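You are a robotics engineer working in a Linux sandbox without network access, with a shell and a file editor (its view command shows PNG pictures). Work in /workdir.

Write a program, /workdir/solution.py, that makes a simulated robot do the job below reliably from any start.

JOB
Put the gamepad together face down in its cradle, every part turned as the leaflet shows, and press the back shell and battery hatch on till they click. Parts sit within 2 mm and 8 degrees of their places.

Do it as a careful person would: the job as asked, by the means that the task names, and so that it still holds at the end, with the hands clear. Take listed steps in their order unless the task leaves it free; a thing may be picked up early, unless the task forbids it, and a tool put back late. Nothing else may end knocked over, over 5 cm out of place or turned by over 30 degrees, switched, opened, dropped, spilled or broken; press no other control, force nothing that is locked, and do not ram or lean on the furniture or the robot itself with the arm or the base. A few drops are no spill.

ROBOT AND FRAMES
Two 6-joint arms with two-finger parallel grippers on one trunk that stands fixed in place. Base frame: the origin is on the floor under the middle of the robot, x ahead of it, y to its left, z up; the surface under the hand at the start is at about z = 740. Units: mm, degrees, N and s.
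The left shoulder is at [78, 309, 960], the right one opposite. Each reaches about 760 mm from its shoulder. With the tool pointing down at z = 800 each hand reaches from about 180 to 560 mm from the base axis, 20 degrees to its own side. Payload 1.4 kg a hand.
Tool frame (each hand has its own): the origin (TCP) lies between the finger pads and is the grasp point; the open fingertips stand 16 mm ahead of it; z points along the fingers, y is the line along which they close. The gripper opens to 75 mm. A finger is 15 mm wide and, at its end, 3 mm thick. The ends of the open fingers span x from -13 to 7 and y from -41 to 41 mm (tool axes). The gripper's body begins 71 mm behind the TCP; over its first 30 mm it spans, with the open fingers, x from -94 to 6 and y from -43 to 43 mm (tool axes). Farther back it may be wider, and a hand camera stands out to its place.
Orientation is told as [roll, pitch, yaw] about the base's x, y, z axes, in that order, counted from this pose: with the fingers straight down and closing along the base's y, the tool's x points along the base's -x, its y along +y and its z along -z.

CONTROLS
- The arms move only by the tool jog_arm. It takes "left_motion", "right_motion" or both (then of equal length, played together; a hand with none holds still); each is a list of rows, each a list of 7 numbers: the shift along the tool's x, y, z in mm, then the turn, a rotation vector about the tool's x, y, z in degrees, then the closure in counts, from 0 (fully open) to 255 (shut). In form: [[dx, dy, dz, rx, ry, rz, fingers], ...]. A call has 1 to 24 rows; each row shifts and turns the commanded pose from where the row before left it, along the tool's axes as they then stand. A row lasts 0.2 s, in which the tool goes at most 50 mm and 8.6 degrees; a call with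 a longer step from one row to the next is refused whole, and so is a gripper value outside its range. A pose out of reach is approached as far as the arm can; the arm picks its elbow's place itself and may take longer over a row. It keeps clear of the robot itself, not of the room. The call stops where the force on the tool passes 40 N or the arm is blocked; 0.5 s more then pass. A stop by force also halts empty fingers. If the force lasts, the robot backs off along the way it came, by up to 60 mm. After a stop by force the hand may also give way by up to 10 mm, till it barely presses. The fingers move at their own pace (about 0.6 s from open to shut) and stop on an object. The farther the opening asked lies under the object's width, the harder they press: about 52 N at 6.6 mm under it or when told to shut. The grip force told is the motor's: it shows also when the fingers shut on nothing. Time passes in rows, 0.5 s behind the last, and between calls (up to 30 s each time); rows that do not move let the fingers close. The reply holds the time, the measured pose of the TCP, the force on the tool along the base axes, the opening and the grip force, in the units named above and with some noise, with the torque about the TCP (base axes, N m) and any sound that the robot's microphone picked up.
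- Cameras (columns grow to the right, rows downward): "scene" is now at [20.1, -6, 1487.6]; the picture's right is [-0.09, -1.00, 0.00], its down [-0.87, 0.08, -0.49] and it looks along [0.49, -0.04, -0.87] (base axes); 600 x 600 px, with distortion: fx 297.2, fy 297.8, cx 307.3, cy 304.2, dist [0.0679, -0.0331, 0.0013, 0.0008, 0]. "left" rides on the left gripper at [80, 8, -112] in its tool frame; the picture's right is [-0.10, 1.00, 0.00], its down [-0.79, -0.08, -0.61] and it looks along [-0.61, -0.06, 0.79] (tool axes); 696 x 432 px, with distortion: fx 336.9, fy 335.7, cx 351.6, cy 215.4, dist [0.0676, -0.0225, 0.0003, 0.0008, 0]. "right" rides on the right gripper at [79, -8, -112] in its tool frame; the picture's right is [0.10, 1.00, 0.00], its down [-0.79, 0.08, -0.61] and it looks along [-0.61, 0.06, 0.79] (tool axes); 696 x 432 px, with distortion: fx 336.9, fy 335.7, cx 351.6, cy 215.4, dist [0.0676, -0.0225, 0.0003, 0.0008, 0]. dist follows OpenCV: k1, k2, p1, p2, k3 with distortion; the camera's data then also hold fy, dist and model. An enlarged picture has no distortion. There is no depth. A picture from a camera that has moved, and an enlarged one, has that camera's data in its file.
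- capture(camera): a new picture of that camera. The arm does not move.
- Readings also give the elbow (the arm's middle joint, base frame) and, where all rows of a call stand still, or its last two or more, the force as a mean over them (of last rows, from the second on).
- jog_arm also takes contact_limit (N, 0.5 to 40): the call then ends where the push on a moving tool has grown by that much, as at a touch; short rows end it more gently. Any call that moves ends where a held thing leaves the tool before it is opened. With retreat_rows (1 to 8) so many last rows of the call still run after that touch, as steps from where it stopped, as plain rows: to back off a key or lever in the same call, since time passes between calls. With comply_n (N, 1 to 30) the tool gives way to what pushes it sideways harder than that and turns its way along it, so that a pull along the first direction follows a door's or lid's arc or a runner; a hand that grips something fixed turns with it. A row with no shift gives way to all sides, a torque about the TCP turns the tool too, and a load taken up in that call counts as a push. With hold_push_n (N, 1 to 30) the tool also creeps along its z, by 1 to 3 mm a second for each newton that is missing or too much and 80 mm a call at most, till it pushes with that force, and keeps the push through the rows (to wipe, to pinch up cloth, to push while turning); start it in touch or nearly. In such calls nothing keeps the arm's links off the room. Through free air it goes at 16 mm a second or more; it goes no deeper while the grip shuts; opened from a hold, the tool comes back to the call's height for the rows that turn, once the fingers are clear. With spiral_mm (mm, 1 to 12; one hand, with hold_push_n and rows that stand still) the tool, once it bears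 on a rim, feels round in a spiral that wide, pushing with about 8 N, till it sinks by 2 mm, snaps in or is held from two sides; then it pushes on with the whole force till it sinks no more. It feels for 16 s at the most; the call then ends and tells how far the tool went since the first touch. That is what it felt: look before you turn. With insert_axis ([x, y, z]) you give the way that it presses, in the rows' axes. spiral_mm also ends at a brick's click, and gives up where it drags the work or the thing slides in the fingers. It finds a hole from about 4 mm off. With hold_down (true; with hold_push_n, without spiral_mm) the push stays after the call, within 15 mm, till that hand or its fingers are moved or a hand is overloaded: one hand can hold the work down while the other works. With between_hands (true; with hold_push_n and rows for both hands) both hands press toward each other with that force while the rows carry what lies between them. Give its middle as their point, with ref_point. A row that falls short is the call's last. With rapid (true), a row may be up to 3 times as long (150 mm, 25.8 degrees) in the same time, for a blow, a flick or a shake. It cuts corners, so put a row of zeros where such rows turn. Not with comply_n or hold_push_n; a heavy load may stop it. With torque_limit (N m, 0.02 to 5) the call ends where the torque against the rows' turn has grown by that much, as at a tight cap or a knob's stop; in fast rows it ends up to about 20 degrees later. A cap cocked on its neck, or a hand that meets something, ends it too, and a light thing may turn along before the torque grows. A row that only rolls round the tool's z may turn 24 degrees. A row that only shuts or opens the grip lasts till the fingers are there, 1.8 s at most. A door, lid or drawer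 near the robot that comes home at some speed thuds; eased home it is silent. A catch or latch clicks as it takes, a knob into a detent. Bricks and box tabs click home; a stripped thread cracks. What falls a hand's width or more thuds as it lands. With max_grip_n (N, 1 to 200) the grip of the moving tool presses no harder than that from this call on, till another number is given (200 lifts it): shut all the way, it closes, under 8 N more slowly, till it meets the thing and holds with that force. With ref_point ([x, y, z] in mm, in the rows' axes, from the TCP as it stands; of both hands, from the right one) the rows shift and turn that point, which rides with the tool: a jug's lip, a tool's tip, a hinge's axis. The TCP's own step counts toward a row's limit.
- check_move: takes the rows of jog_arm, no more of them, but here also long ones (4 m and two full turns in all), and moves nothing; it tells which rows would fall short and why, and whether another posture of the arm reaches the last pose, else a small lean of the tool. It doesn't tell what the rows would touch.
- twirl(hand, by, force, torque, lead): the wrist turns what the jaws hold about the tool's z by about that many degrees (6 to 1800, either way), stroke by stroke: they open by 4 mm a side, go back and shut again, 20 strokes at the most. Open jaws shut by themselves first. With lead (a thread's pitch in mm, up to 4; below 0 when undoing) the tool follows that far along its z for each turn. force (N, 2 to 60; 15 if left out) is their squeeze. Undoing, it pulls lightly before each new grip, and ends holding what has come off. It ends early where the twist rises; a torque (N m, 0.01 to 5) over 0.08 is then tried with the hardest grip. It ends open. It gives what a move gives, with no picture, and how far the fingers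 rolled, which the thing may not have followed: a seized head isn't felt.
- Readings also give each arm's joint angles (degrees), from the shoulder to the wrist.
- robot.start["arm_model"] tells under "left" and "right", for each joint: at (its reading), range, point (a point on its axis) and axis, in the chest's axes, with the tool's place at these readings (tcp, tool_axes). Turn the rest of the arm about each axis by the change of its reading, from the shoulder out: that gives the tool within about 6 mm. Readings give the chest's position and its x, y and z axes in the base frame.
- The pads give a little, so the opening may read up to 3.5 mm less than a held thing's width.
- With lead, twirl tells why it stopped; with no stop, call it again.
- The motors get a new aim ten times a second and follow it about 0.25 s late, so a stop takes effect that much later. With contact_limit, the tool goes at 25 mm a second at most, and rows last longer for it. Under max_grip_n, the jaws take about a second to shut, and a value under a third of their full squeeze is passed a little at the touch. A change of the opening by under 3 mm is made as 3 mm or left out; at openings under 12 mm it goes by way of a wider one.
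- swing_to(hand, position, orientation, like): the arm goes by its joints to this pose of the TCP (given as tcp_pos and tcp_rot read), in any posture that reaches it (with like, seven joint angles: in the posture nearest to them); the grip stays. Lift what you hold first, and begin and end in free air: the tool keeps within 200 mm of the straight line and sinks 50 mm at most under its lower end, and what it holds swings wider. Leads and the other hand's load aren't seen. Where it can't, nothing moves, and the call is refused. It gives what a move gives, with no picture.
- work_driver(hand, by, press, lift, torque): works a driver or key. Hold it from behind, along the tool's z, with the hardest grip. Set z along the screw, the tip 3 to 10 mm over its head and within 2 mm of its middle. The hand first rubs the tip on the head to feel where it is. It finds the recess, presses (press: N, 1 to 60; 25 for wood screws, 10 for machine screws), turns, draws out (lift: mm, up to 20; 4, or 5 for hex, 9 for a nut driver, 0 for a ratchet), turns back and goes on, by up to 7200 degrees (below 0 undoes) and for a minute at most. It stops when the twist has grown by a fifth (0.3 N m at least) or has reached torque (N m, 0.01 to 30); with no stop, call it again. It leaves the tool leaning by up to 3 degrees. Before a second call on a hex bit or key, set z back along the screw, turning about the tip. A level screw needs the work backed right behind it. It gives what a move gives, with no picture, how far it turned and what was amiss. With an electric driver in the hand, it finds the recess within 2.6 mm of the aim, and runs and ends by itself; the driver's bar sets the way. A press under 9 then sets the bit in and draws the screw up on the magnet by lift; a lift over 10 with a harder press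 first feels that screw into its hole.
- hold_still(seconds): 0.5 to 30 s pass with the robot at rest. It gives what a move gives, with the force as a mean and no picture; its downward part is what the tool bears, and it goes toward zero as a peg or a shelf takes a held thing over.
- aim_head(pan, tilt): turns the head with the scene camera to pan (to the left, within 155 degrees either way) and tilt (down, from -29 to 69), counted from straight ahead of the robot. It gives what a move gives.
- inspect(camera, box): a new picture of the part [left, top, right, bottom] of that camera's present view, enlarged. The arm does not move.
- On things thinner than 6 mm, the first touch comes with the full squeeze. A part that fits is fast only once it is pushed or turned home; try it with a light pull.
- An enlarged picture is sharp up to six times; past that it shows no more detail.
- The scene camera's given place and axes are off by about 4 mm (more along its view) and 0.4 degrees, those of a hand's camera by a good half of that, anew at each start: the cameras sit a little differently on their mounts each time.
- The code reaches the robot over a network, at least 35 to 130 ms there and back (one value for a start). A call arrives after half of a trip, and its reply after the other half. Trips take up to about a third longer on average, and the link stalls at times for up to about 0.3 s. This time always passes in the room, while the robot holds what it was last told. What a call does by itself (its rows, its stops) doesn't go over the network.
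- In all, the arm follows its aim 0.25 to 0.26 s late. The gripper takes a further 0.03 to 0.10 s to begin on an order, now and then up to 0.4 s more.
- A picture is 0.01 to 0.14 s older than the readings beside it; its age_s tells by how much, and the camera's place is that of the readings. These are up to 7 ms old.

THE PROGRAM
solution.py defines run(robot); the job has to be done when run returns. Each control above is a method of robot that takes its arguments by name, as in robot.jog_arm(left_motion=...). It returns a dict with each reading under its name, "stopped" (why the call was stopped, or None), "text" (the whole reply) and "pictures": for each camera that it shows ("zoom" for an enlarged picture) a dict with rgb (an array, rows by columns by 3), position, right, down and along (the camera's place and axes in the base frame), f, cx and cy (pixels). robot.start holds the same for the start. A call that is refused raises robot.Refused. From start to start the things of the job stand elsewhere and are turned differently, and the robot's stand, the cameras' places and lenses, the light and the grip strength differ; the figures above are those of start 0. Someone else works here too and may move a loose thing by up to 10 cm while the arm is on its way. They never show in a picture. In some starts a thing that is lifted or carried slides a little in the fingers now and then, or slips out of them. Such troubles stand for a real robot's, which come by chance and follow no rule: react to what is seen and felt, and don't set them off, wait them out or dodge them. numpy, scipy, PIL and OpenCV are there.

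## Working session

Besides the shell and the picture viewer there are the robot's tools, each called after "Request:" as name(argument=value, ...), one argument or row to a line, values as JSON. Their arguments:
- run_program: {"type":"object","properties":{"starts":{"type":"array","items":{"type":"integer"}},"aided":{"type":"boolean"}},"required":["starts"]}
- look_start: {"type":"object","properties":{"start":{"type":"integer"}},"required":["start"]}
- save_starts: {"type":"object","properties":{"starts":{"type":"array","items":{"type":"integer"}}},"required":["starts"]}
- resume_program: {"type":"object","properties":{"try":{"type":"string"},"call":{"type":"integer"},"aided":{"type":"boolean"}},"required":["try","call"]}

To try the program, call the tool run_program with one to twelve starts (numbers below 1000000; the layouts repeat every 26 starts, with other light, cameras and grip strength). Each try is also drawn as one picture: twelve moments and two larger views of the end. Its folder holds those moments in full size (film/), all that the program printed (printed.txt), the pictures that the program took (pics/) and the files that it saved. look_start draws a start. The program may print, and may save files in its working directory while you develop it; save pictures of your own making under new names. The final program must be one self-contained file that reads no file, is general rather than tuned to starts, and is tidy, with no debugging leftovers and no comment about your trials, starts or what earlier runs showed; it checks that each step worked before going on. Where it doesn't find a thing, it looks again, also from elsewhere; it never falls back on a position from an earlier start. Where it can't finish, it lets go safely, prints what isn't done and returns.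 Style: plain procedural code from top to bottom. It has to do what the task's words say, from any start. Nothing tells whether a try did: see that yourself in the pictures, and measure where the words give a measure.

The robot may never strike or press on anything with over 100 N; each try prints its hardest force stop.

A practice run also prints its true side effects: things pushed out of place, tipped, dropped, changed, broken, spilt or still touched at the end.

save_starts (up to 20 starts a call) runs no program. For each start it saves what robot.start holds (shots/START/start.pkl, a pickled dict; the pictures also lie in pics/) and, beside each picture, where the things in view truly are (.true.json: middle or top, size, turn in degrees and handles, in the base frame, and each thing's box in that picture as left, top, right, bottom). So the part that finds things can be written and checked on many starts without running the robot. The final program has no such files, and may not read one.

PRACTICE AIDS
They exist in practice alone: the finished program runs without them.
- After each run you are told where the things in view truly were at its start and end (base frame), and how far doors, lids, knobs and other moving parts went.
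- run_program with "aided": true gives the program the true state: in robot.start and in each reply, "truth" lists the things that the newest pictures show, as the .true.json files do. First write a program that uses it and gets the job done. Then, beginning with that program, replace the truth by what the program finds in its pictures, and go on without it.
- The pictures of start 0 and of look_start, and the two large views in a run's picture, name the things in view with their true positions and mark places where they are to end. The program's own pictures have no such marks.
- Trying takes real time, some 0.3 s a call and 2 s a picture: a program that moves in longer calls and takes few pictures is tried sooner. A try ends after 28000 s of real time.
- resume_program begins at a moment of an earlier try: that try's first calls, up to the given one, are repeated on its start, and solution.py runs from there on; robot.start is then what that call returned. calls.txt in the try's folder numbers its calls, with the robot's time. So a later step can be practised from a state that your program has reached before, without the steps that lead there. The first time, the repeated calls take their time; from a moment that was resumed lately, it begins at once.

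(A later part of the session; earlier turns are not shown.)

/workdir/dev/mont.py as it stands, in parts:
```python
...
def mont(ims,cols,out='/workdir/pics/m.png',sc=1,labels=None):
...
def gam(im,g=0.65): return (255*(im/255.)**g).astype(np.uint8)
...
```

```bash
cd /workdir; cat src/c_shapes.py src/d_shell.py src/e_hand.py src/f_vision.py src/g_station.py
```

```text
# ---------------------------------------------------------------- shape models

def level(outline, z):
    return np.c_[outline, np.full(len(outline), float(z))]


def circle(x, y, radius, count=32):
    angles = np.arange(count) * 2 * np.pi / count
    return np.c_[x + radius * np.cos(angles), y + radius * np.sin(angles)]


def rectangle(x, y, length, width, radius=0):
    arc = np.linspace(0, np.pi / 2, 5 if radius else 1)
    corners = [np.c_[x + i * (length / 2 - radius) + radius * np.cos(arc + k * np.pi / 2),
                     y + j * (width / 2 - radius) + radius * np.sin(arc + k * np.pi / 2)]
               for k, (i, j) in enumerate(((1, 1), (-1, 1), (-1, -1), (1, -1)))]
    return np.vstack(corners)


def cross(x, y, reach, half):
    arm = np.array([(half, -half), (reach, -half), (reach, half)])
    return np.vstack([arm @ spin(2, 90 * k)[:2, :2].T for k in range(4)]) + [x, y]


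def inset(outline, distance):
    along = np.roll(outline, -1, 0) - outline
    normal = along[:, ::-1] * [-1, 1] / norm(along)[:, None]
    mitre = normal + np.roll(normal, 1, 0)
    return outline + distance * mitre / (mitre * normal).sum(1)[:, None]


def solid(points, colour=None, drawn=True):
    """A convex piece. An edge is: its ends, its two faces' normals, whether it is a crease, and how
    deep it lies in a hole."""
    points = np.asarray(points, float)
    hull, edges = ConvexHull(points), []
    for i, (corners, neighbours) in enumerate(zip(hull.simplices, hull.neighbors)):
        for k, j in enumerate(neighbours):
            a, b = hull.equations[i, :3], hull.equations[j, :3]
            if drawn and i < j and a @ b < 0.99999:
                edges.append(np.r_[points[corners[k - 1]], points[corners[k - 2]], a, b, a @ b < 0.6, 0])
    unique = np.unique(hull.equations.round(3), axis=0, return_index=True)[1]
    return dict(points=points[hull.vertices], planes=hull.equations[unique], edges=np.reshape(edges, (-1, 14)),
                faces=points[hull.simplices], normals=hull.equations[:, :3], colour=colour)


def prism(outline, bottom, top, colour=None, drawn=True):
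    return solid(np.vstack([level(outline, bottom), level(outline, top)]), colour, drawn)


def lathe(x, y, profile, count=32):
    return np.vstack([level(circle(x, y, radius, count), z) for radius, z in profile])


def line(points, normal=(0, 0, 1), closed=True, sunk=0):
    """Edges drawn on a face."""
    edges = np.c_[points, np.roll(points, -1, 0), np.tile(np.r_[normal, normal, 1, sunk], (len(points), 1))]
    return edges if closed else edges[:-1]


def shape(solids, lines=(), holes=()):
    points = np.vstack([s['points'] for s in solids])
    return dict(solids=solids, points=points, edges=np.vstack([s['edges'] for s in solids] + list(lines)),
                holes=[np.float32(hole) for hole in holes], planes=np.vstack([s['planes'] for s in solids]),
                first=np.cumsum([0] + [len(s['planes']) for s in solids[:-1]]), radius=norm(points).max())


def distance(model, points):
    """Roughly how far points lie outside a model; negative inside."""
    heights = np.float32(points) @ np.float32(model['planes'][:, :3].T) + np.float32(model['planes'][:, 3])
    return np.maximum.reduceat(heights, model['first'], axis=-1).min(-1)


def hidden(model, points, eye, shrink=0.12):
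    """Which points the model hides from the eye."""
    planes = np.float32(model['planes'])
    a = np.float32(points) @ planes[:, :3].T + planes[:, 3] + np.float32(shrink)
    b = planes[:, :3] @ np.float32(eye) + planes[:, 3] + np.float32(shrink)
    crossing = a / (a - b + np.float32(1e-9))
    enters = np.maximum.reduceat(np.where(a > 0, np.where(b > 0, 2, crossing), 0), model['first'], axis=1)
    leaves = np.minimum.reduceat(np.where((a <= 0) & (b > 0), crossing, 1), model['first'], axis=1)
    return (enters < leaves).any(1)


# The front shell's frame: x toward the shoulder buttons, y to the left, z up from its inner face.
HALF_OUTLINE = np.array([
    (32.1, 26), (32, 45), (31.9, 56), (29.8, 64), (27.4, 67.9), (23.4, 72.6), (18.4, 75.5), (10.7, 78.1), (2, 79.8),
    (-12, 81.3), (-24, 82.4), (-33, 82.9), (-42, 82.7), (-54, 81.5), (-60.6, 79.5), (-67.1, 75.3), (-69.8, 71.3),
    (-71.4, 64.5), (-71.1, 60), (-68.3, 53.4), (-64.5, 49.5), (-57, 45.5), (-50, 42.2), (-41, 38.2), (-37, 35),
    (-34.1, 29.9), (-33.1, 22.5)])
OUTLINE = np.vstack([HALF_OUTLINE, HALF_OUTLINE[::-1] * [1, -1]])
BUTTON_HOLES = [(13, 46), (0, 59), (0, 33), (-13, 46)]
PINS = [(15, 61, 1.6, 12), (-15, 31, 1.6, 12), (10, 16, 1.6, 12), (27.5, 41, 1.6, 10), (-24.5, 30, 2, 18.4)]


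def front_shell(walls=True):
    holes = [circle(x, y, 5.45) for x, y in BUTTON_HOLES + [(9, 0)]]
    holes += [rectangle(-6, 11, 5.5, 12.55), rectangle(-6, -11, 5.5, 12.55), cross(0, -46, 13.26, 4.58)]
    lines = [line(level(hole, 0)) for hole in holes] + [line(level(hole, -3), sunk=3) for hole in holes]
    lines += [line(level(circle(x, y, radius), 0)) for x, y in BUTTON_HOLES for radius in (6.77, 7.54)]
    solids, lip, inner = [], inset(OUTLINE, 2.43), inset(OUTLINE, 3.95)
    for i in range(len(OUTLINE)):
        k = [i, (i + 1) % len(OUTLINE)]
        if OUTLINE[k, 0].min() > 31 and OUTLINE[k, 1].prod() > 0:
            continue
        solids += [prism(np.vstack([OUTLINE[k], inner[k]]), -3, 9, drawn=False),
                   prism(np.vstack([lip[k], inner[k]]), 8, 11.45, drawn=False)]
        if walls:
            rims = ((OUTLINE, 9), (lip, 9), (lip, 11.45), (inner, 11.45), (inner, 0))
            lines += [line(level(rim[k], z), closed=False) for rim, z in rims]
    for side in (1, -1):
        for x, y, radius, height in PINS:
            profile = [(radius, -0.5), (radius, height - 2), (0.6, height)]
            solids.append(solid(lathe(x, side * y, profile, 12), drawn=walls))
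        a, b = rectangle(-43, side * 63, 18.7, 18.7), rectangle(-43, side * 63, 21.4, 21.4)
        solids += [prism(np.vstack([a[[i, i - 1]], b[[i, i - 1]]]), -0.5, 3.5, drawn=False) for i in range(4)]
        lines += [line(level(rim, 0)) for rim in (a, b)]
    model = shape(solids, lines, holes)
    model['edges'] = model['edges'][model['edges'][:, [2, 5]].max(1) != -0.5]
    return model


SHELL, SHELL_HOLES = front_shell(), front_shell(walls=False)


def finger(side):
    tip = [(7, 0, 16), (7, 2.5, 16), (-2, 0, 16), (-2, 2.5, 16)]
    knee = [(7, 0, -12), (7, 7.2, -12), (-29, 0, -12), (-29, 4, -12)]
    root = [(7, 0, -62), (7, 30, -62), (-90, 0, -62), (-90, 8, -62)]
    return shape([solid(np.array(tip + knee) * [1, side, 1]), solid(np.array(knee + root) * [1, side, 1])])


FINGERS = {side: finger(side) for side in (1, -1)}
PALM = shape([prism(rectangle(-44, 0, 102, 100), -110, -62)])


def gripper_at(T, opening):
    return [(FINGERS[side], T @ at(y=side * opening / 2)) for side in (1, -1)] + [(PALM, T)]


# ---------------------------------------------------------------- pictures and fitting

def project(view, points):
    local = (np.atleast_2d(points) - view['pose'][:3, 3]) @ view['pose'][:3, :3]
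    return local[:, :2] / np.maximum(local[:, 2:], 1) * view['f'] + view['centre']


def rays(view, pixels):
    x = (np.atleast_2d(pixels) - view['centre']) / view['f']
    return np.c_[x, np.ones(len(x))] @ view['pose'][:3, :3].T


def on_level(view, pixels, z):
    d = rays(view, pixels)
    return view['pose'][:3, 3] + d * (z - view['pose'][2, 3]) / d[:, 2:]


def snap(robot, camera, points, margin=0):
    """An enlarged picture that holds these points with a margin in mm round them."""
    lens = robot.start['pictures'][camera]
    pose = tool_pose(camera) @ mount(camera) if camera in SIDE else STATION['head']
    local = carry(inv(pose), np.atleast_2d(points))
    x = local[:, :2] / np.maximum(local[:, 2:], 20)
    pixels = x * (1 + lens['dist'][0] * np.minimum((x ** 2).sum(1), 1))[:, None] * lens['f'] + [lens['cx'], lens['cy']]
    size = np.array(lens['rgb'].shape[1::-1])
    span = np.ptp(pixels, axis=0) + 2 * margin * lens['f'] / max(local[:, 2].mean(), 20)
    span = size * np.clip((span / size).max(), 1 / 6, 0.8)
    corner = np.clip((pixels.min(0) + pixels.max(0) - span) / 2, 0, size - span)
    picture = robot.inspect(camera=camera, box=[int(v) for v in np.r_[corner, corner + span]])['pictures']['zoom']
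    view = dict(camera=camera, pose=told_camera(picture), f=picture['f'], size=size, blockers=[],
                centre=np.array([picture['cx'], picture['cy']]), rgb=np.asarray(picture['rgb']))
    if camera in SIDE:
        arm = ARMS[camera]
        track(camera, view['pose'] @ inv(arm['mount']))
        view.update(q=arm['q'], lash=arm['lash'], pose=tool_pose(camera) @ mount(camera), opening=arm['opening'],
                    blockers=gripper_at(tool_pose(camera), arm['opening']))
    return view


def smooth(view):
    if 'smooth' not in view:
        view['smooth'] = cv2.GaussianBlur(np.float32(view['rgb']), (0, 0), 0.9)
    return view['smooth']


def sample(image, pixels):
    pixels = np.float32(pixels).reshape(len(pixels), -1, 2)
    return cv2.remap(image, pixels, None, cv2.INTER_LINEAR, borderMode=cv2.BORDER_REPLICATE)


def in_sight(model, T, view, points, others):
    """Which points of a model show in the picture."""
    pixels = project(view, carry(T, points))
    seen = ((pixels > 3) & (pixels < view['size'] - 4)).all(1)
    eye = view['pose'][:3, 3]
    for body, pose, shrink in [(model, T, 0.12)] + [(body, pose, -0.5) for body, pose in view['blockers'] + list(others)]:
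        toward, aside = T[:3, 3] - eye, pose[:3, 3] - eye
        if seen.any() and norm(np.cross(toward / norm(toward), aside)) < 1.3 * (model['radius'] + body['radius']):
            back = inv(pose)
            seen[seen] = ~hidden(body, carry(back @ T, points[seen]), carry(back, eye), shrink)
    return seen


def edge_points(model, T, view, others=(), gap=6, most=500):
    """Points along the model's visible edges, and the edges' directions, in the model's frame."""
    eye, edges = carry(inv(T), view['pose'][:3, 3]), model['edges']
    sight = eye - edges[:, :3]
    first, second = (sight * edges[:, 6:9]).sum(1) > 0, (sight * edges[:, 9:12]).sum(1) > 0
    edges = edges[(first != second) | (first & (edges[:, 12] > 0))]
    a, b = project(view, carry(T, edges[:, :3])), project(view, carry(T, edges[:, 3:6]))
    inside = (np.maximum(a, b) > 0).all(1) & (np.minimum(a, b) < view['size']).all(1)
    edges, lengths = edges[inside], np.minimum(norm(a - b)[inside], 2000)
    ends = np.cumsum(lengths)
    gap = max(gap, lengths.sum() / most / 2)
    marks = np.arange(gap / 2, lengths.sum(), gap)
    k = np.searchsorted(ends, marks)
    edges, along = edges[k], edges[k, 3:6] - edges[k, :3]
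    points = edges[:, 3:6] - along * ((ends[k] - marks) / lengths[k])[:, None]
    seen = in_sight(model, T, view, points, others)
    for i in np.nonzero(seen & (edges[:, 13] > 0))[0]:
        mouth = points[i] + (eye - points[i]) * edges[i, 13] / (eye[2] - points[i, 2])
        seen[i] = any(cv2.pointPolygonTest(hole, (mouth[0], mouth[1]), True) > 0.3 for hole in model['holes'])
    return points[seen], (along / norm(along)[:, None])[seen]


def edge_normals(view, points, directions):
    pixels = project(view, points)
    along = project(view, points + 0.1 * directions) - pixels
    return pixels, along[:, ::-1] * [1, -1] / (norm(along)[:, None] + 1e-9)


def find_edges(view, pixels, normals, reach):
    """Where the picture has edges across each point's normal, and how clear they are (0 to 1)."""
    steps = np.arange(-reach - 1, reach + 2)[None, :, None] * normals[:, None]
    profile = sum(sample(smooth(view), (pixels + k * normals[:, ::-1] * [1, -1])[:, None] + steps) for k in (-2, 0, 2)) / 3
    slope = norm(profile[:, 2:] - profile[:, :-2]) / 2
    a, b, c = slope[:, :-2], slope[:, 1:-1], slope[:, 2:]
    peak = (b > a) & (b >= c)
    contrast = np.maximum(b - 0.4 * np.median(slope) - 0.2, 0) / (profile[:, 2:-2].mean(2) + 25)
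    places = np.arange(1 - reach, reach) + peak * 0.5 * (a - c) / np.minimum(a - 2 * b + c, -1e-6)
    return places, peak * contrast / (contrast + 0.035)


def belief(*spreads):
    """Information matrix from the standard deviations of x, y, z and the three turns."""
    return np.diag(1 / np.array(spreads, float) ** 2)


def fit(model, T, views, prior, others=(), reaches=(10, 5, 2.5), expected=None, gap=6):
    """Refine a pose on the pictures' edges. Gives the pose, the share of the model's edges that the
    pictures bear out, and the information matrix."""
    expected = T if expected is None else expected
    for reach in reaches:
        found = []
        for view in views:
            points, directions = edge_points(model, T, view, others, gap)
            if len(points) > 5:
                pixels, normals = edge_normals(view, carry(T, points), directions @ T[:3, :3].T)
                found.append((view, points, pixels, normals, *find_edges(view, pixels, normals, int(reach) + 3)))
        if not found:
            return expected, 0, prior
        for spread in np.maximum(reach / np.array([2, 2.5, 3.2, 4]), 0.8):
            information, pull, support = prior.copy(), -prior @ offset(T, expected), []
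            for view, points, pixels, normals, places, clarity in found:
                world = carry(T, points)
                now, R = project(view, world), view['pose'][:3, :3]
                depth = (world - view['pose'][:3, 3]) @ R[:, 2]
                slope = np.c_[normals * view['f'], -((now - view['centre']) * normals).sum(1)] @ R.T / depth[:, None]
                J = np.c_[slope, np.radians(np.cross(world - T[:3, 3], slope))]
                misses = places - ((now - pixels) * normals).sum(1)[:, None]
                weights = clarity * np.exp(-0.5 * (misses / spread) ** 2)
                best = np.arange(len(points)), weights.argmax(1)
                weight = 0.5 * weights[best] / spread ** 2
                information += J.T @ (J * weight[:, None])
                pull += J.T @ (weight * misses[best])
                support.append((clarity * np.exp(-0.5 * (misses / 1.3) ** 2)).max(1))
            T = shifted(T, np.linalg.solve(information, pull))
    return T, np.concatenate(support).mean(), information


def edge_map(view, scale):
    """Edge direction (as a doubled angle) and clarity for each pixel of a reduced picture."""
    if ('edges', scale) not in view:
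        image = cv2.resize(np.log(smooth(view) + 25), None, fx=1 / scale, fy=1 / scale, interpolation=cv2.INTER_AREA)
        gx, gy = cv2.Sobel(image, -1, 1, 0) / 8, cv2.Sobel(image, -1, 0, 1) / 8
        xx, yy, xy = (gx * gx).sum(2), (gy * gy).sum(2), (gx * gy).sum(2)
        size = np.sqrt(xx + yy) + 1e-6
        view['edges', scale] = np.dstack([xx - yy, 2 * xy]) / (size * (size + 0.08))[..., None]
    return view['edges', scale]


def slide(model, T, view, reach, others=(), scale=2):
    """Shift a pose across the picture, by up to `reach` mm, to where its edges match best."""
    points, directions = edge_points(model, T, view, others, gap=2 * scale, most=120)
    if len(points) < 6:
        return T, 0
    eye = view['pose'][:3, 3]
    r = int(reach * view['f'] / norm(T[:3, 3] - eye) / scale) + 1
    field = cv2.copyMakeBorder(edge_map(view, scale), *[r + 2] * 4, cv2.BORDER_CONSTANT)
    pixels, normals = edge_normals(view, carry(T, points), directions @ T[:3, :3].T)
    doubled = np.c_[normals[:, 0] ** 2 - normals[:, 1] ** 2, 2 * normals[:, 0] * normals[:, 1]].astype(np.float32)
    corners = np.round((pixels + 0.5) / scale - 0.5).astype(int) + 2
    votes = sum(field[v:v + 2 * r + 1, u:u + 2 * r + 1] @ d for (u, v), d in zip(corners, doubled)) / len(points)
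    v, u = np.unravel_index(votes.argmax(), votes.shape)
    middle = pixels.mean(0)
    a, b = rays(view, [middle, middle + scale * np.array([u - r, v - r])])
    R = rotation(np.degrees(np.cross(a, b)) / norm(a) / norm(b))
    return frame(R, eye - R @ eye) @ T, votes[v, u]


# ---------------------------------------------------------------- work station and calibration

TABLE, MAT, PLATE = 740, 750, 760
STATION = {}


def park(robot, hand):
    """Take a hand up and out to its side, clear of the head camera's view."""
    arm = ARMS[hand]
    goal = inverse(hand, tool([250, 350 * SIDE[hand], 1000], 10 * SIDE[hand], 10))
    if abs(goal - arm['q']).max() > 5:
        follow(robot, hand, list(np.linspace(arm['q'], goal, 14)[1:]))


def find_shell(robot):
    """The front shell is the largest pale thing on the green mat."""
    STATION['head'] = told_camera(robot.start['pictures']['scene'])
    view = snap(robot, 'scene', level(rectangle(450, 0, 500, 1000), MAT))
    r, g, b = np.moveaxis(smooth(view), 2, 0)
    green = cv2.morphologyEx(np.uint8((g > 1.15 * r + 2) & (b > r) & (b < 1.1 * g)), cv2.MORPH_OPEN, np.ones((3, 3)))
    outline = max(cv2.findContours(green, cv2.RETR_EXTERNAL, cv2.CHAIN_APPROX_SIMPLE)[0], key=cv2.contourArea)
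    mat = cv2.fillPoly(np.zeros_like(green), [cv2.convexHull(outline)], 1) > 0
    pale = mat & (r > 0.85 * g) & (g > 1.1 * np.median(g[mat]))
    _, _, stats, centres = cv2.connectedComponentsWithStats(np.uint8(pale))
    middle = on_level(view, centres[1 + stats[1:, cv2.CC_STAT_AREA].argmax()], PLATE)[0]
    view = snap(robot, 'scene', middle, 125)
    tries = [slide(SHELL, at(*middle, yaw) @ at(x=14), view, 20) for yaw in range(-20, 21, 4)]
    T = max(tries, key=lambda t: t[1])[0]
    T = at(*on_level(view, project(view, T[:3, 3]), PLATE)[0], rotvec(T[:3, :3])[2])
    prior = belief(5, 5, 0.01, 0.01, 0.01, 3)
    T, _, _ = fit(SHELL_HOLES, T, [view], prior, reaches=(6, 3))
    T, support, _ = fit(SHELL, T, [view], prior, reaches=(2.5, 2))
    STATION['cradle'] = STATION['shell'] = T
    return support


def viewpoint(point, yaw, pitch, range_, rise=20):
    """The tool pose from which the hand's camera sees a point `rise` degrees over its axis."""
    T = tool([0, 0, 0], yaw, pitch)
    angle = np.radians(37.6 - rise)
    T[:3, 3] = point - carry(T, [80 - range_ * np.sin(angle), 0, range_ * np.cos(angle) - 112])
    return T


def locate_shell(view, guess, doubt):
    """The empty shell's pose in a picture, from a guess that may be `doubt` mm off."""
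    prior = belief(doubt, doubt, doubt, *[doubt / 3] * 3)
    sight = guess[:3, 3] - view['pose'][:3, 3]
    turns = np.arange(-6, 7, 3) if doubt > 6 else [0]
    starts = [slide(SHELL, shifted(guess, np.r_[0, 0, 0, turn * sight / norm(sight)]), view, 3 * doubt) for turn in turns]
    best = guess, 0, prior
    for T, _ in sorted(starts, key=lambda s: -s[1])[:2]:
        T, _, _ = fit(SHELL_HOLES, T, [view], prior, reaches=(10, 6, 3))
        best = max(best, fit(SHELL, T, [view], prior, reaches=(4, 2.5)), key=lambda f: f[1])
    return best


def solve_correction(hand, sightings):
    """The arm's correction that best explains where its camera saw the shell."""
    arm = ARMS[hand]

    def misfit(correction):
        camera = shifted(arm['mount'], correction[MOUNT])
        errors = [weight @ offset(corrected(hand, q, lash, correction) @ camera @ seen, STATION['cradle'])
                  for q, lash, seen, weight in sightings]
        return np.r_[np.ravel(errors), (correction - arm['usual']) / arm['spread']]

    result = least_squares(misfit, arm['correction'], loss='soft_l1', f_scale=2, x_scale=arm['spread'], max_nfev=20)
    arm['correction'] = result.x
    return result.fun[:6 * len(sightings)].reshape(-1, 6)


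def calibrate(robot, hand):
    """Look at the shell from several sides to learn how the arm's readings are off."""
    arm, sightings = ARMS[hand], []
    arm['usual'], arm['spread'] = USUAL_CORRECTION.copy(), CORRECTION_SPREAD.copy()
    middle = carry(STATION['cradle'], [-15, 0, 0])
    bearing = np.degrees(np.arctan2(middle[1] - 300 * SIDE[hand], middle[0] - 60))
    for yaw, pitch, roll, range_ in ((0, 10, 0, 250), (45, 0, 0, 230), (80, 15, 0, 210), (30, 25, -20, 220),
                                     (0, 35, 0, 230), (-30, 25, 20, 220), (-80, 15, 0, 210), (-45, 0, 0, 230),
                                     (0, 20, 0, 200)):
        for ease in np.linspace(0, 1, 11):
            T = viewpoint(middle, bearing + yaw * (1 - ease), pitch + (30 - pitch) * ease, range_)
            pivot = at(*middle, bearing + yaw * (1 - ease))
            T = pivot @ frame(spin(0, roll)) @ inv(pivot) @ T
            if leeway(joints_for(hand, T)) > 6:
                break
        else:
            continue
        goal = exact_joints(hand, T)
        follow(robot, hand, list(np.linspace(arm['q'], goal, int(abs(goal - arm['q']).max() / 6) + 3)[1:]))
        view = snap(robot, hand, carry(STATION['cradle'], level(OUTLINE, 5)), 25 if len(sightings) < 2 else 5)
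        T, support, information = locate_shell(view, STATION['cradle'], (12, 7, 4)[min(len(sightings), 2)])
        note('calibration', hand, view=view, items=[(SHELL, T)], support=support, off=offset(T, STATION['cradle']))
        if support > 0.4:
            spread = inv(information) + inv(belief(0.4, 0.4, 0.4, 0.1, 0.1, 0.1))
            sightings.append((view['q'], view['lash'], inv(view['pose']) @ T, np.linalg.cholesky(inv(spread)).T))
            errors = solve_correction(hand, sightings)
    note('calibrated', hand, correction=arm['correction'], rms=errors.std(0))
    if len(sightings) < 5:
        raise Failure('the shell was not seen well enough to calibrate the arm')
```

```bash
cd /workdir; cat dev/hook.py dev/build.sh dev/off.py dev/bund.py dev/bf.py dev/t12.py dev/mont.py; ls shots | head; ls start0/pics; cat start0/pics/000_scene.json | head -50
```

```text
# ---- development hook
import pickle, time, traceback
np.set_printoptions(precision=2, suppress=True, linewidth=220)
VIEWS = []; T0 = time.time(); NOTES = []; CALLS = [0]
def plain(view):
    v = {k: view[k] for k in ('camera', 'pose', 'f', 'size', 'centre', 'q', 'lash', 'opening', 'n', 'tool', 'call') if k in view}
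    return v
def fmt(v):
    if isinstance(v, np.ndarray) and v.shape == (4, 4): return fmt(np.r_[v[:3, 3], rotvec(v[:3, :3])])
    if isinstance(v, np.ndarray): return '[' + ' '.join(f'{x:.2f}'.rstrip('0').rstrip('.') for x in v.ravel()) + ']'
    if isinstance(v, (float, np.floating)): return f'{v:.2f}'
    return str(v)
def note(*words, view=None, items=(), **kw):
    names = {id(m): n for n, m in MODEL_NAMES().items()}
    if view is not None and 'n' in view: NOTES.append((view['n'], words, [(names.get(id(m)), T) for m, T in items]))
    print(f"c{CALLS[0]}", *map(fmt, words), *([f"#{view['n']}"] if view is not None and 'n' in view else []), *[f'{k}={fmt(v)}' for k, v in kw.items()], flush=True)
def MODEL_NAMES():
    out = {'shell': SHELL, 'holes': SHELL_HOLES}
    for n, k in globals().get('KINDS', {}).items(): out[n] = k['model']
    return out
_snap = snap
def snap(robot, camera, *a, **kw):
    view = _snap(robot, camera, *a, **kw); view['n'] = len(VIEWS); view['call'] = CALLS[0]
    if camera in SIDE: view['tool'] = tool_pose(camera)
    VIEWS.append(plain(view)); return view
class Counted:
    def __init__(self, robot): self._r = robot; self.start = robot.start; self.Refused = robot.Refused; self.truth = []; self.log = []
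    def __getattr__(self, name):
        def call(**kw):
            r = getattr(self._r, name)(**kw); CALLS[0] += 1
            if 'truth' in r: self.truth.append((CALLS[0], r['truth']))
            if r.get('stopped'): print('STOPPED', r['stopped'])
            return r
        return call
_run = run
def run(robot):
    robot = Counted(robot)
    try: _run(robot)
    except Exception: traceback.print_exc(file=__import__('sys').stdout)
    finally:
        print('real', round(time.time() - T0), 'cpu', round(time.process_time()))
        pickle.dump(dict(views=VIEWS, notes=NOTES, truth=robot.truth, arms={h: {k: v for k, v in a.items() if k not in ('reply', 'held')} for h, a in ARMS.items()},
                         station={k: v for k, v in STATION.items() if isinstance(v, np.ndarray)}), open('log.pkl', 'wb'))
#!/bin/bash
# usage: build.sh [extra.py]  -> solution.py with development hook ; lib.py for offline use
cd /workdir
(echo "import os; os.environ['OMP_NUM_THREADS']=os.environ['OPENBLAS_NUM_THREADS']='1'"; cat src/*.py $1 dev/hook.py) > solution.py
(cat src/*.py; echo "def note(*a,**k): pass") > dev/lib.py
python3 -c "import ast;ast.parse(open('solution.py').read())"
import os; os.environ['OMP_NUM_THREADS']=os.environ['OPENBLAS_NUM_THREADS']='1'
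import lib, pickle, glob, json, sys, time
from lib import *
from mont import mont, gam
np.set_printoptions(precision=2,suppress=True,linewidth=220)
for f in glob.glob('/workdir/pics/m*.png'): os.remove(f) if time.time()-os.path.getmtime(f)>45 else 0
def rundir(run): return run if run.startswith('/') else glob.glob(f'/workdir/runs/{run}*')[0]
class Log:
    def __init__(s,run):
        s.dir=rundir(run); s.d=pickle.load(open(s.dir+'/log.pkl','rb')); s.views=s.d['views']; s.notes=s.d['notes']; s.files=sorted(glob.glob(s.dir+'/pics/*_zoom.png'),key=lambda f:int(os.path.basename(f).split('_')[0]))
    def __getitem__(s,n):
        v=dict(s.views[n]); v['rgb']=cv2.imread(s.files[n])[...,::-1].copy()
        v['blockers']=gripper_at(v['tool'],v['opening']) if 'tool' in v else []
        return v
    def items(s,n):
        M={'shell':SHELL,'holes':SHELL_HOLES,**{k:v['model'] for k,v in getattr(lib,'KINDS',{}).items()}}
        return [(M[name],T) for m,w,its in s.notes if m==n for name,T in its if name in M]
    def restore(s):
        for h,a in s.d['arms'].items(): ARMS[h]=dict(a,held=None)
        STATION.update(s.d['station'])
def draw(view,items,g=0.7,others=(),im=None):
    im=gam(view['rgb'],g) if im is None else im; cols=[(255,0,0),(0,255,255),(255,255,0),(255,0,255)]
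    for k,(M,T) in enumerate(items):
        P,D=edge_points(M,T,view,others,gap=4,most=1200)
        if len(P):
            for u,v in project(view,carry(T,P)): cv2.circle(im,(int(round(u*16)),int(round(v*16))),8,cols[k%4],-1,cv2.LINE_AA,4)
    return im
def p6(T): return np.r_[T[:3,3],rotvec(T[:3,:3])]
if __name__=='__main__':
    L=Log(sys.argv[1]); ids=[]
    for a in sys.argv[2].split(','): ids+=list(range(int(a.split('-')[0]),int(a.split('-')[-1])+1))
    cols=int(sys.argv[3]) if len(sys.argv)>3 else 3; sc=float(sys.argv[4]) if len(sys.argv)>4 else 0.66
    mont([draw(L[i],L.items(i) if len(sys.argv)<=5 else []) for i in ids],cols,sc=sc,labels=ids)
from off import *
def closest(E,P,D):
    a=E[:,:3]; d=E[:,3:6]-a; L=norm(d); u=d/L[:,None]; out=np.zeros_like(P)
    for s in range(0,len(P),300):
        p=P[s:s+300]; t=np.clip(p@u.T-(a*u).sum(1),0,L)
        d2=(p*p).sum(1)[:,None]-2*p@a.T+(a*a).sum(1)-2*t*(p@u.T-(a*u).sum(1))+t*t
        k=(np.sqrt(np.maximum(d2,0))+5*(1-np.abs(D[s:s+300]@u.T))).argmin(1)
        out[s:s+300]=a[k]+t[np.arange(len(p)),k][:,None]*u[k]
    return out
def bundle(build,par,free,groups,reach=(6,4,3,2.5,2),ps=1.0,gap=5):
    """groups: dict(T,info,obs=[(view,key,local,others)]); build(**par) -> {key:model} or model"""
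    par=dict(par); par0=dict(par); nf=len(free); B=lambda p:(lambda m:m if 'edges' not in m else {0:m})(build(**p))
    for G in groups: G.setdefault('T0',G['T'].copy())
    for R in reach:
        M=B(par); Ms=[B({**par,k:par[k]+0.02}) for k in free]; data=[]
        for gi,G in enumerate(groups):
            G['sup']=[]
            for v,key,loc,oth in G['obs']:
                T=G['T']@loc; P,D=edge_points(M[key],T,v,oth,gap)
                if len(P)<3: continue
                X=carry(T,P); uv,n=edge_normals(v,X,D@T[:3,:3].T); off,w=find_edges(v,uv,n,int(R)+3)
                G['sup'].append((w*np.exp(-0.5*(off/1.3)**2)).max(1).mean())
                Jx=np.stack([((project(v,X+e*0.01)-uv)*n).sum(1)*100 for e in np.eye(3)],1); c=G['T'][:3,3]
                Jm=np.zeros((len(P),nf+6*len(groups))); Jm[:,nf+6*gi:nf+6*gi+6]=np.c_[Jx,np.radians(np.cross(X-c,Jx))]
                for k,Mk in enumerate(Ms): Jm[:,k]=(((closest(Mk[key]['edges'],P,D)-P)@T[:3,:3].T/0.02).clip(-3,3)*Jx).sum(1)
                data.append((Jm,off,w))
        Jm=np.vstack([d[0] for d in data]); off=np.vstack([d[1] for d in data]); w=np.vstack([d[2] for d in data]); x=np.zeros(Jm.shape[1])
        for it in range(8):
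            sig=max(0.7,R/(2+it*0.3)); d=off-(Jm@x)[:,None]; k=w*np.exp(-0.5*(d/sig)**2); i=np.arange(len(d)); j=k.argmax(1); r,k=d[i,j],0.3*k[i,j]/sig**2
            A=Jm.T@(Jm*k[:,None]); g=Jm.T@(k*r)
            A[:nf,:nf]+=np.eye(nf)/ps**2; g[:nf]-=(x[:nf]+np.array([par[k]-par0[k] for k in free]))/ps**2
            for gi,G in enumerate(groups):
                sl=slice(nf+6*gi,nf+6*gi+6); I=G['info']; A[sl,sl]+=I; g[sl]-=I@(x[sl]+offset(G['T'],G['T0']))
            x+=np.linalg.solve(A,g)
        for k,v in zip(free,x): par[k]+=float(v)
        for gi,G in enumerate(groups): G['T']=shifted(G['T'],x[nf+6*gi:nf+6*gi+6])
    sd=np.sqrt(np.diag(np.linalg.inv(A)))
    print(' '.join(f'{k}={par[k]:.2f}({s:.2f})' for k,s in zip(free,sd)),'| support',np.array([np.mean(G['sup']) for G in groups]))
    return par
def defaults(f):
    import inspect
    return {k:v.default for k,v in inspect.signature(f).parameters.items()}
from bund import *
def fing(g=0.2,t0=1.6,t1=2.5,z1=15,zk=-12,tk=7,xb=-2,xk=-29,zr=-45,tr=22,xr=-70,xf=7,zi=15.5):
    out={}
    for side in (1,-1):
        tip=[(7,g,zi),(7,t0,16),(7,t1,z1),(xb,g,zi),(xb,t0,16),(xb-1,t1,z1)]
        knee=[(xf,g,zk),(xf,tk,zk),(xk,g,zk),(xk,4,zk)]
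        root=[(xf,g,zr),(xf,tr,zr),(xr,g,zr),(xr,6,zr)]
        m=shape([solid(np.array(tip+knee)*[1,side,1]),solid(np.array(knee+root)*[1,side,1])])
        e=m['edges']; m['edges']=e[(abs(e[:,2]-e[:,5])>0.1)|(e[:,2]>14)]; m['edges'][:,12]=0
        out[side]=m
    return out
if __name__=='__main__':
    L=Log('012_start0'); L.restore(); G=[]
    for h,ids in (('left',range(11,19)),('right',range(30,38))):
        obs=[]
        for i in ids:
            v=L[i]; v['pose']=ARMS[h]['mount']; v['blockers']=[(PALM,np.eye(4))]
            obs+=[(v,s,at(y=s*v['opening']/2),()) for s in (1,-1)]
        G.append(dict(T=inv(mount(h)@inv(ARMS[h]['mount']))@at(y=0.8*(h=='right')),T0=np.eye(4),info=belief(2,2,2,.25,.25,.25),obs=obs))
    par=defaults(fing); par=bundle(fing,par,[k for k in par if k not in ('xf',)],G,reach=(16,10,6,4,3,2.5,2),ps=2)
    for g in G: print(p6(g['T']),np.array(g['sup']))
    M=fing(**par); ims=[]
    for g,k in ((G[0],4),(G[0],8),(G[1],0),(G[1],12)):
        v=g['obs'][k][0]; ims.append(draw(v,[(M[s],g['T']@loc) for _,s,loc,_ in g['obs'][k:k+2]],0.5))
    mont(ims,2)
def jmove(robot,hand,T):
    goal=exact_joints(hand,T); q=ARMS[hand]['q']; path=list(np.linspace(q,goal,int(abs(goal-q).max()/6)+4)[1:])
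    low=min(T[2,3],tool_pose(hand)[2,3])
    for p in path[:-1]:
        while forward(hand,p)[2,3]<low+15: p[1]-=0.5
    follow(robot,hand,path)
def run(robot):
    start_arms(robot)
    for hand in SIDE: park(robot,hand)
    print('shell',find_shell(robot),fmt(STATION['cradle']))
    for hand in SIDE:
        calibrate(robot,hand)
        jmove(robot,hand,tool([330,330*SIDE[hand],900],0,10))
        for o in (75,45,25,10,0):
            set_fingers(robot,hand,o,3); T=tool_pose(hand)
            for m in (o/2+5,75):
                note('fingers',o,ARMS[hand]['opening'],view=snap(robot,hand,carry(T,[0,0,5 if m<70 else -20]),m*0.65))
        set_fingers(robot,hand,75,3)
        park(robot,hand)
import pickle,sys,cv2,numpy as np
def mont(ims,cols,out='/workdir/pics/m.png',sc=1,labels=None):
    H=max(i.shape[0] for i in ims);W=max(i.shape[1] for i in ims); t=[]
    for k,i in enumerate(ims):
        if i.ndim==2: i=np.dstack([i]*3)
        a=np.zeros((H,W,3),np.uint8); a[:i.shape[0],:i.shape[1]]=i
        if sc!=1: a=cv2.resize(a,None,fx=sc,fy=sc,interpolation=cv2.INTER_AREA if sc<1 else cv2.INTER_CUBIC)
        if labels is not None: cv2.putText(a,str(labels[k]),(4,16),0,0.55,(255,255,0),1,cv2.LINE_AA)
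        t.append(a)
    while len(t)%cols: t.append(t[0]*0)
    cv2.imwrite(out,np.vstack([np.hstack(t[i:i+cols]) for i in range(0,len(t),cols)])[...,::-1])
def gam(im,g=0.65): return (255*(im/255.)**g).astype(np.uint8)
if __name__=='__main__':
    s,L,P=pickle.load(open(f'/workdir/runs/{sys.argv[1]}/log.pkl','rb'))
    ids=[int(a) for a in sys.argv[2].split(',')]
    g=float(sys.argv[5]) if len(sys.argv)>5 else 1
    mont([gam(P[i]['rgb'],g) for i in ids],int(sys.argv[3]),'/workdir/pics/'+(sys.argv[6] if len(sys.argv)>6 else 'm')+'.png',sc=float(sys.argv[4]) if len(sys.argv)>4 else 1,labels=ids)
0
1
10
11
12
2
3
4
5
6
000_left.json
000_left.png
000_right.json
000_right.png
000_scene.json
000_scene.png
{"position": [20.1, -6.0, 1487.6], "right": [-0.0913, -0.9958, 0.0], "down": [-0.8692, 0.0796, -0.488], "along": [0.486, -0.0445, -0.8728], "f": 297.2, "cx": 307.3, "cy": 304.2, "fy": 297.8, "dist": [0.0679, -0.0331, 0.0013, 0.0008, 0], "model": "radial", "age_s": 0.055}
```

View /workdir/start0/pics/000_scene.png

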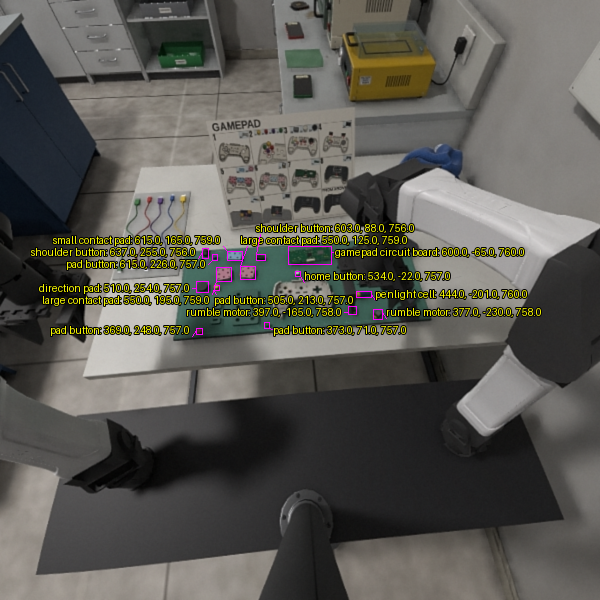

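```bash
cd /workdir/dev; ls ../runs/004_start1/pics | head -30; python3 mont.py 006_start0 24,25,26,27,28,29,30,31,32,33,34,35 3 0.66 0.7 m1; python3 mont.py 006_start0 36,37,38,55,56,57,58,59,60,61,62,63 3 0.66 0.7 m2; cat ../shots/0/pics/000_scene.true.json | head -c 2500
```

```text
000_left.json
000_left.png
000_right.json
000_right.png
000_scene.json
000_scene.png
002_scene.json
002_scene.png
003_zoom.json
003_zoom.png
004_zoom.json
004_zoom.png
{"time_s": 0.0, "things": [{"name": "pad button", "centre": [373.0, 71.0, 757.0], "size": [13.0, 13.0, 14.0], "yaw": -142.0, "tilt": 0, "foot_top_z": [750.0, 764.0], "box": [264, 322, 269, 328]}, {"name": "pad button", "centre": [369.0, 248.0, 757.0], "size": [13.0, 13.0, 14.0], "yaw": 126.0, "tilt": 0, "foot_top_z": [750.0, 764.0], "box": [196, 328, 202, 334]}, {"name": "pad button", "centre": [615.0, 226.0, 757.0], "size": [13.0, 13.0, 14.0], "yaw": 110.0, "tilt": 0, "foot_top_z": [750.0, 764.0], "box": [212, 254, 217, 260]}, {"name": "home button", "centre": [534.0, -22.0, 757.0], "size": [13.0, 13.0, 14.0], "yaw": 8.0, "tilt": 0, "foot_top_z": [750.0, 764.0], "box": [295, 271, 300, 276]}, {"name": "pad button", "centre": [505.0, 213.0, 757.0], "size": [13.0, 13.0, 14.0], "yaw": -83.0, "tilt": 0, "foot_top_z": [750.0, 764.0], "box": [214, 285, 219, 290]}, {"name": "large contact pad", "centre": [550.0, 195.0, 759.0], "size": [40.0, 40.0, 5.0], "yaw": -82.0, "tilt": 0, "foot_top_z": [757.0, 762.0], "box": [216, 267, 231, 281]}, {"name": "shoulder button", "centre": [637.0, 255.0, 756.0], "size": [26.0, 12.0, 13.0], "yaw": -3.0, "tilt": 0, "foot_top_z": [750.0, 763.0], "box": [202, 248, 208, 258]}, {"name": "rumble motor", "centre": [397.0, -165.0, 758.0], "size": [18.0, 25.0, 16.0], "yaw": -80.0, "tilt": 0, "foot_top_z":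 [750.0, 766.0], "box": [348, 306, 356, 314]}, {"name": "menu button", "centre": [434.0, 247.0, 757.0], "size": [15.0, 9.0, 13.0], "yaw": 6.0, "tilt": 0, "foot_top_z": [750.0, 763.0]}, {"name": "large contact pad", "centre": [550.0, 125.0, 759.0], "size": [40.0, 40.0, 5.0], "yaw": -102.0, "tilt": 0, "foot_top_z": [757.0, 762.0], "box": [240, 266, 255, 279]}, {"name": "shoulder button", "centre": [603.0, 88.0, 756.0], "size": [26.0, 12.0, 13.0], "yaw": 79.0, "tilt": 0, "foot_top_z": [750.0, 763.0], "box": [256, 254, 265, 260]}, {"name": "rumble motor", "centre": [377.0, -230.0, 758.0], "size": [18.0, 25.0, 16.0], "yaw": -138.0, "tilt": 0, "foot_top_z": [750.0, 766.0], "box": [373, 309, 382, 319]}, {"name": "direction pad", "centre": [510.0, 254.0, 757.0], "size": [31.0, 30.0, 14.0], "yaw": 42.0, "tilt": 0, "foot_top_z": [750.0, 764.0], "box": [196, 281, 208, 292]}, {"name": "small contact pad", "centre": [615.0, 165.0, 759.0], "size": [42.0, 29.0, 5.0], "yaw": -98.0, "tilt": 0, "foot_top_z": [757.0, 762.0], "box": [227, 251, 242, 260]}, {"name": "gamepad circuit board", "centre": [600.0, -65.0, 760.0], "size": [128.0, 50.0, 6.0], "yaw": -8
```

View /workdir/pics/m1.png

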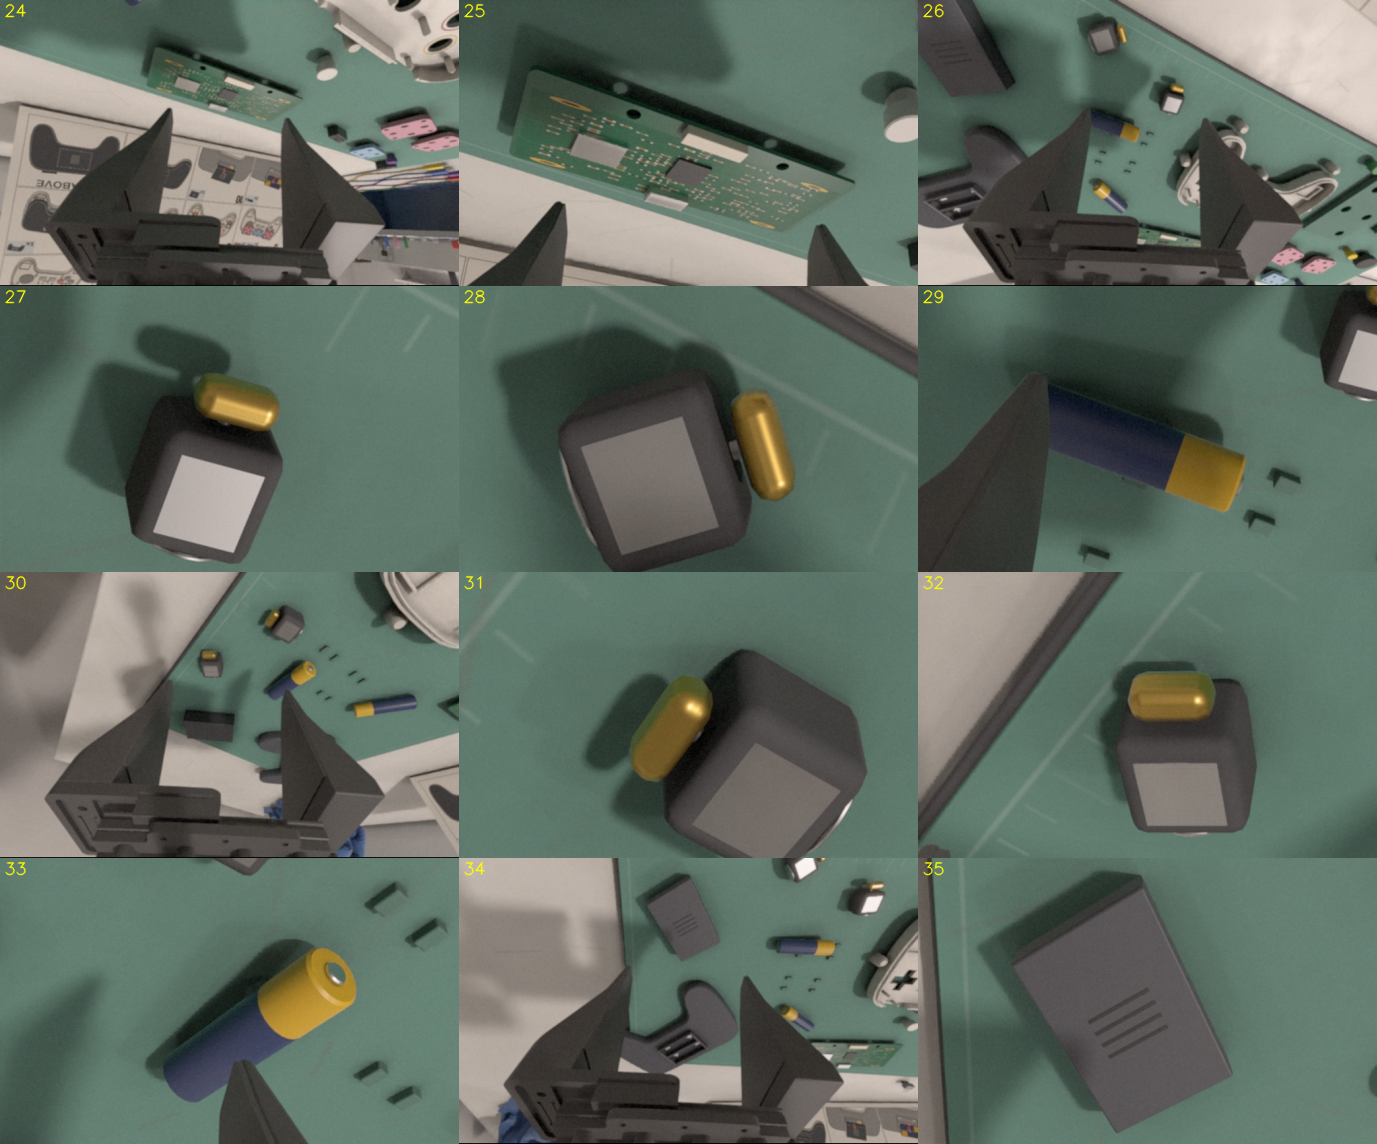

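View /workdir/pics/m2.png

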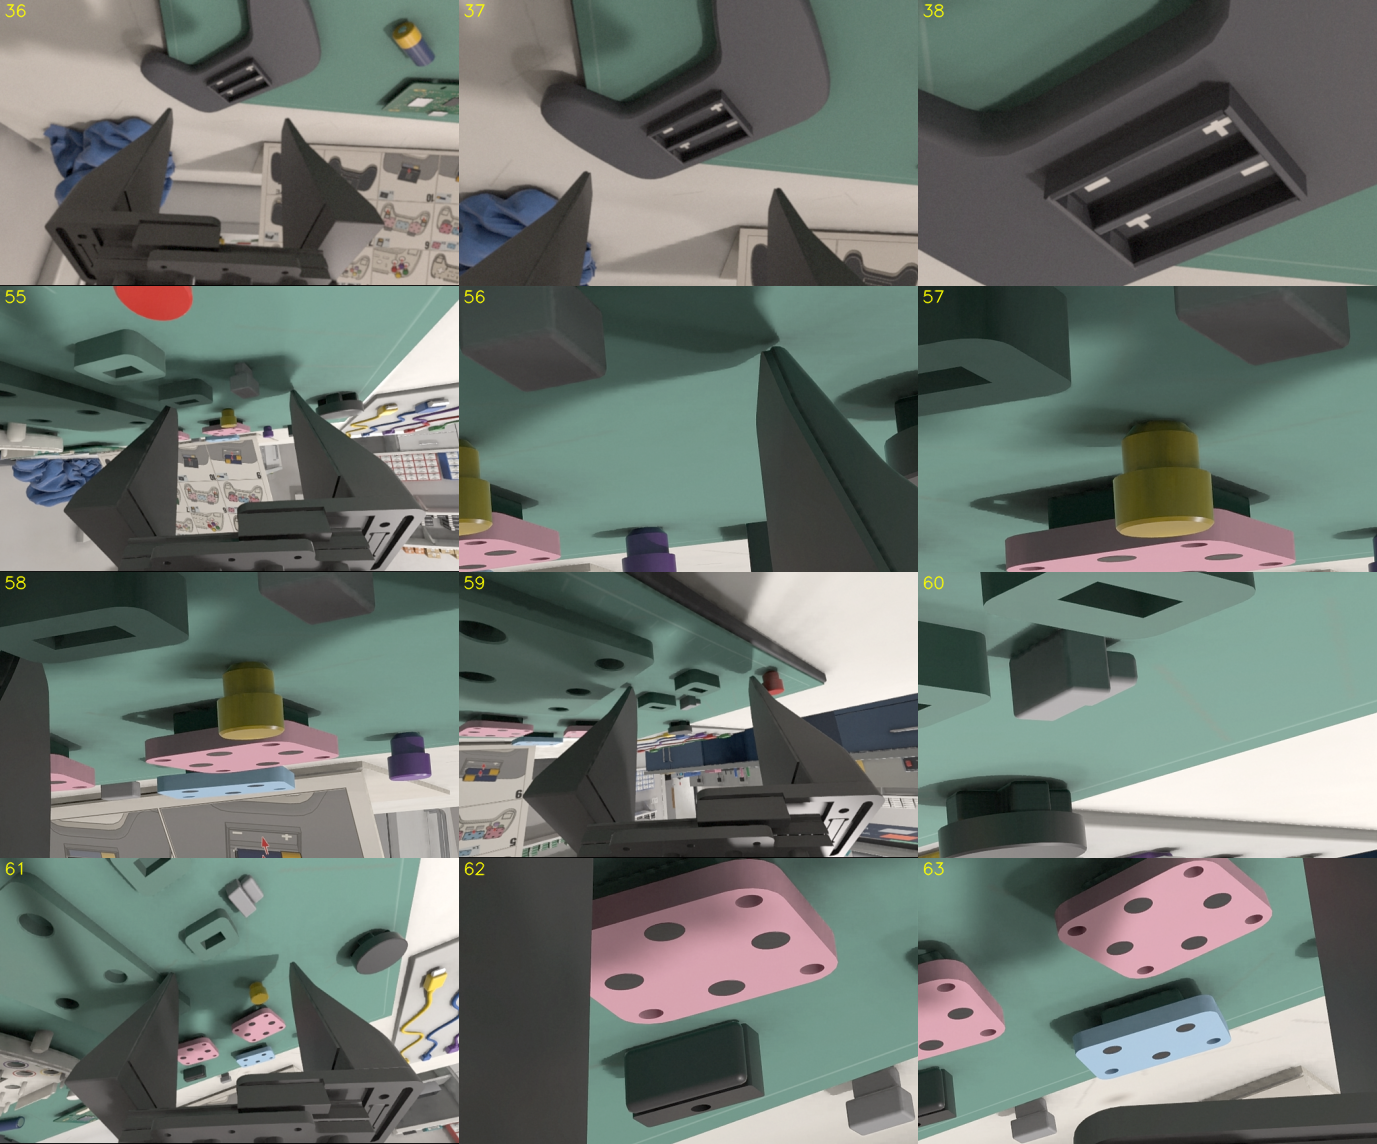

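```bash
cd /workdir/dev; python3 - <<'E'
from mont import *
import glob
ims=[cv2.imread(f'../runs/004_start{s}/pics/003_zoom.png')[...,::-1] for s in (1,2)]+[cv2.imread(f'../runs/004_start{s}/pics/004_zoom.png')[...,::-1] for s in (1,2)]
print([i.shape for i in ims])
mont([gam(i,0.8) for i in ims],2,'/workdir/pics/m1.png')
E
python3 off.py 012_start0 2,3,6,9 2 1 raw
```

```text
[(600, 600, 3), (600, 600, 3), (600, 600, 3), (600, 600, 3)]
```

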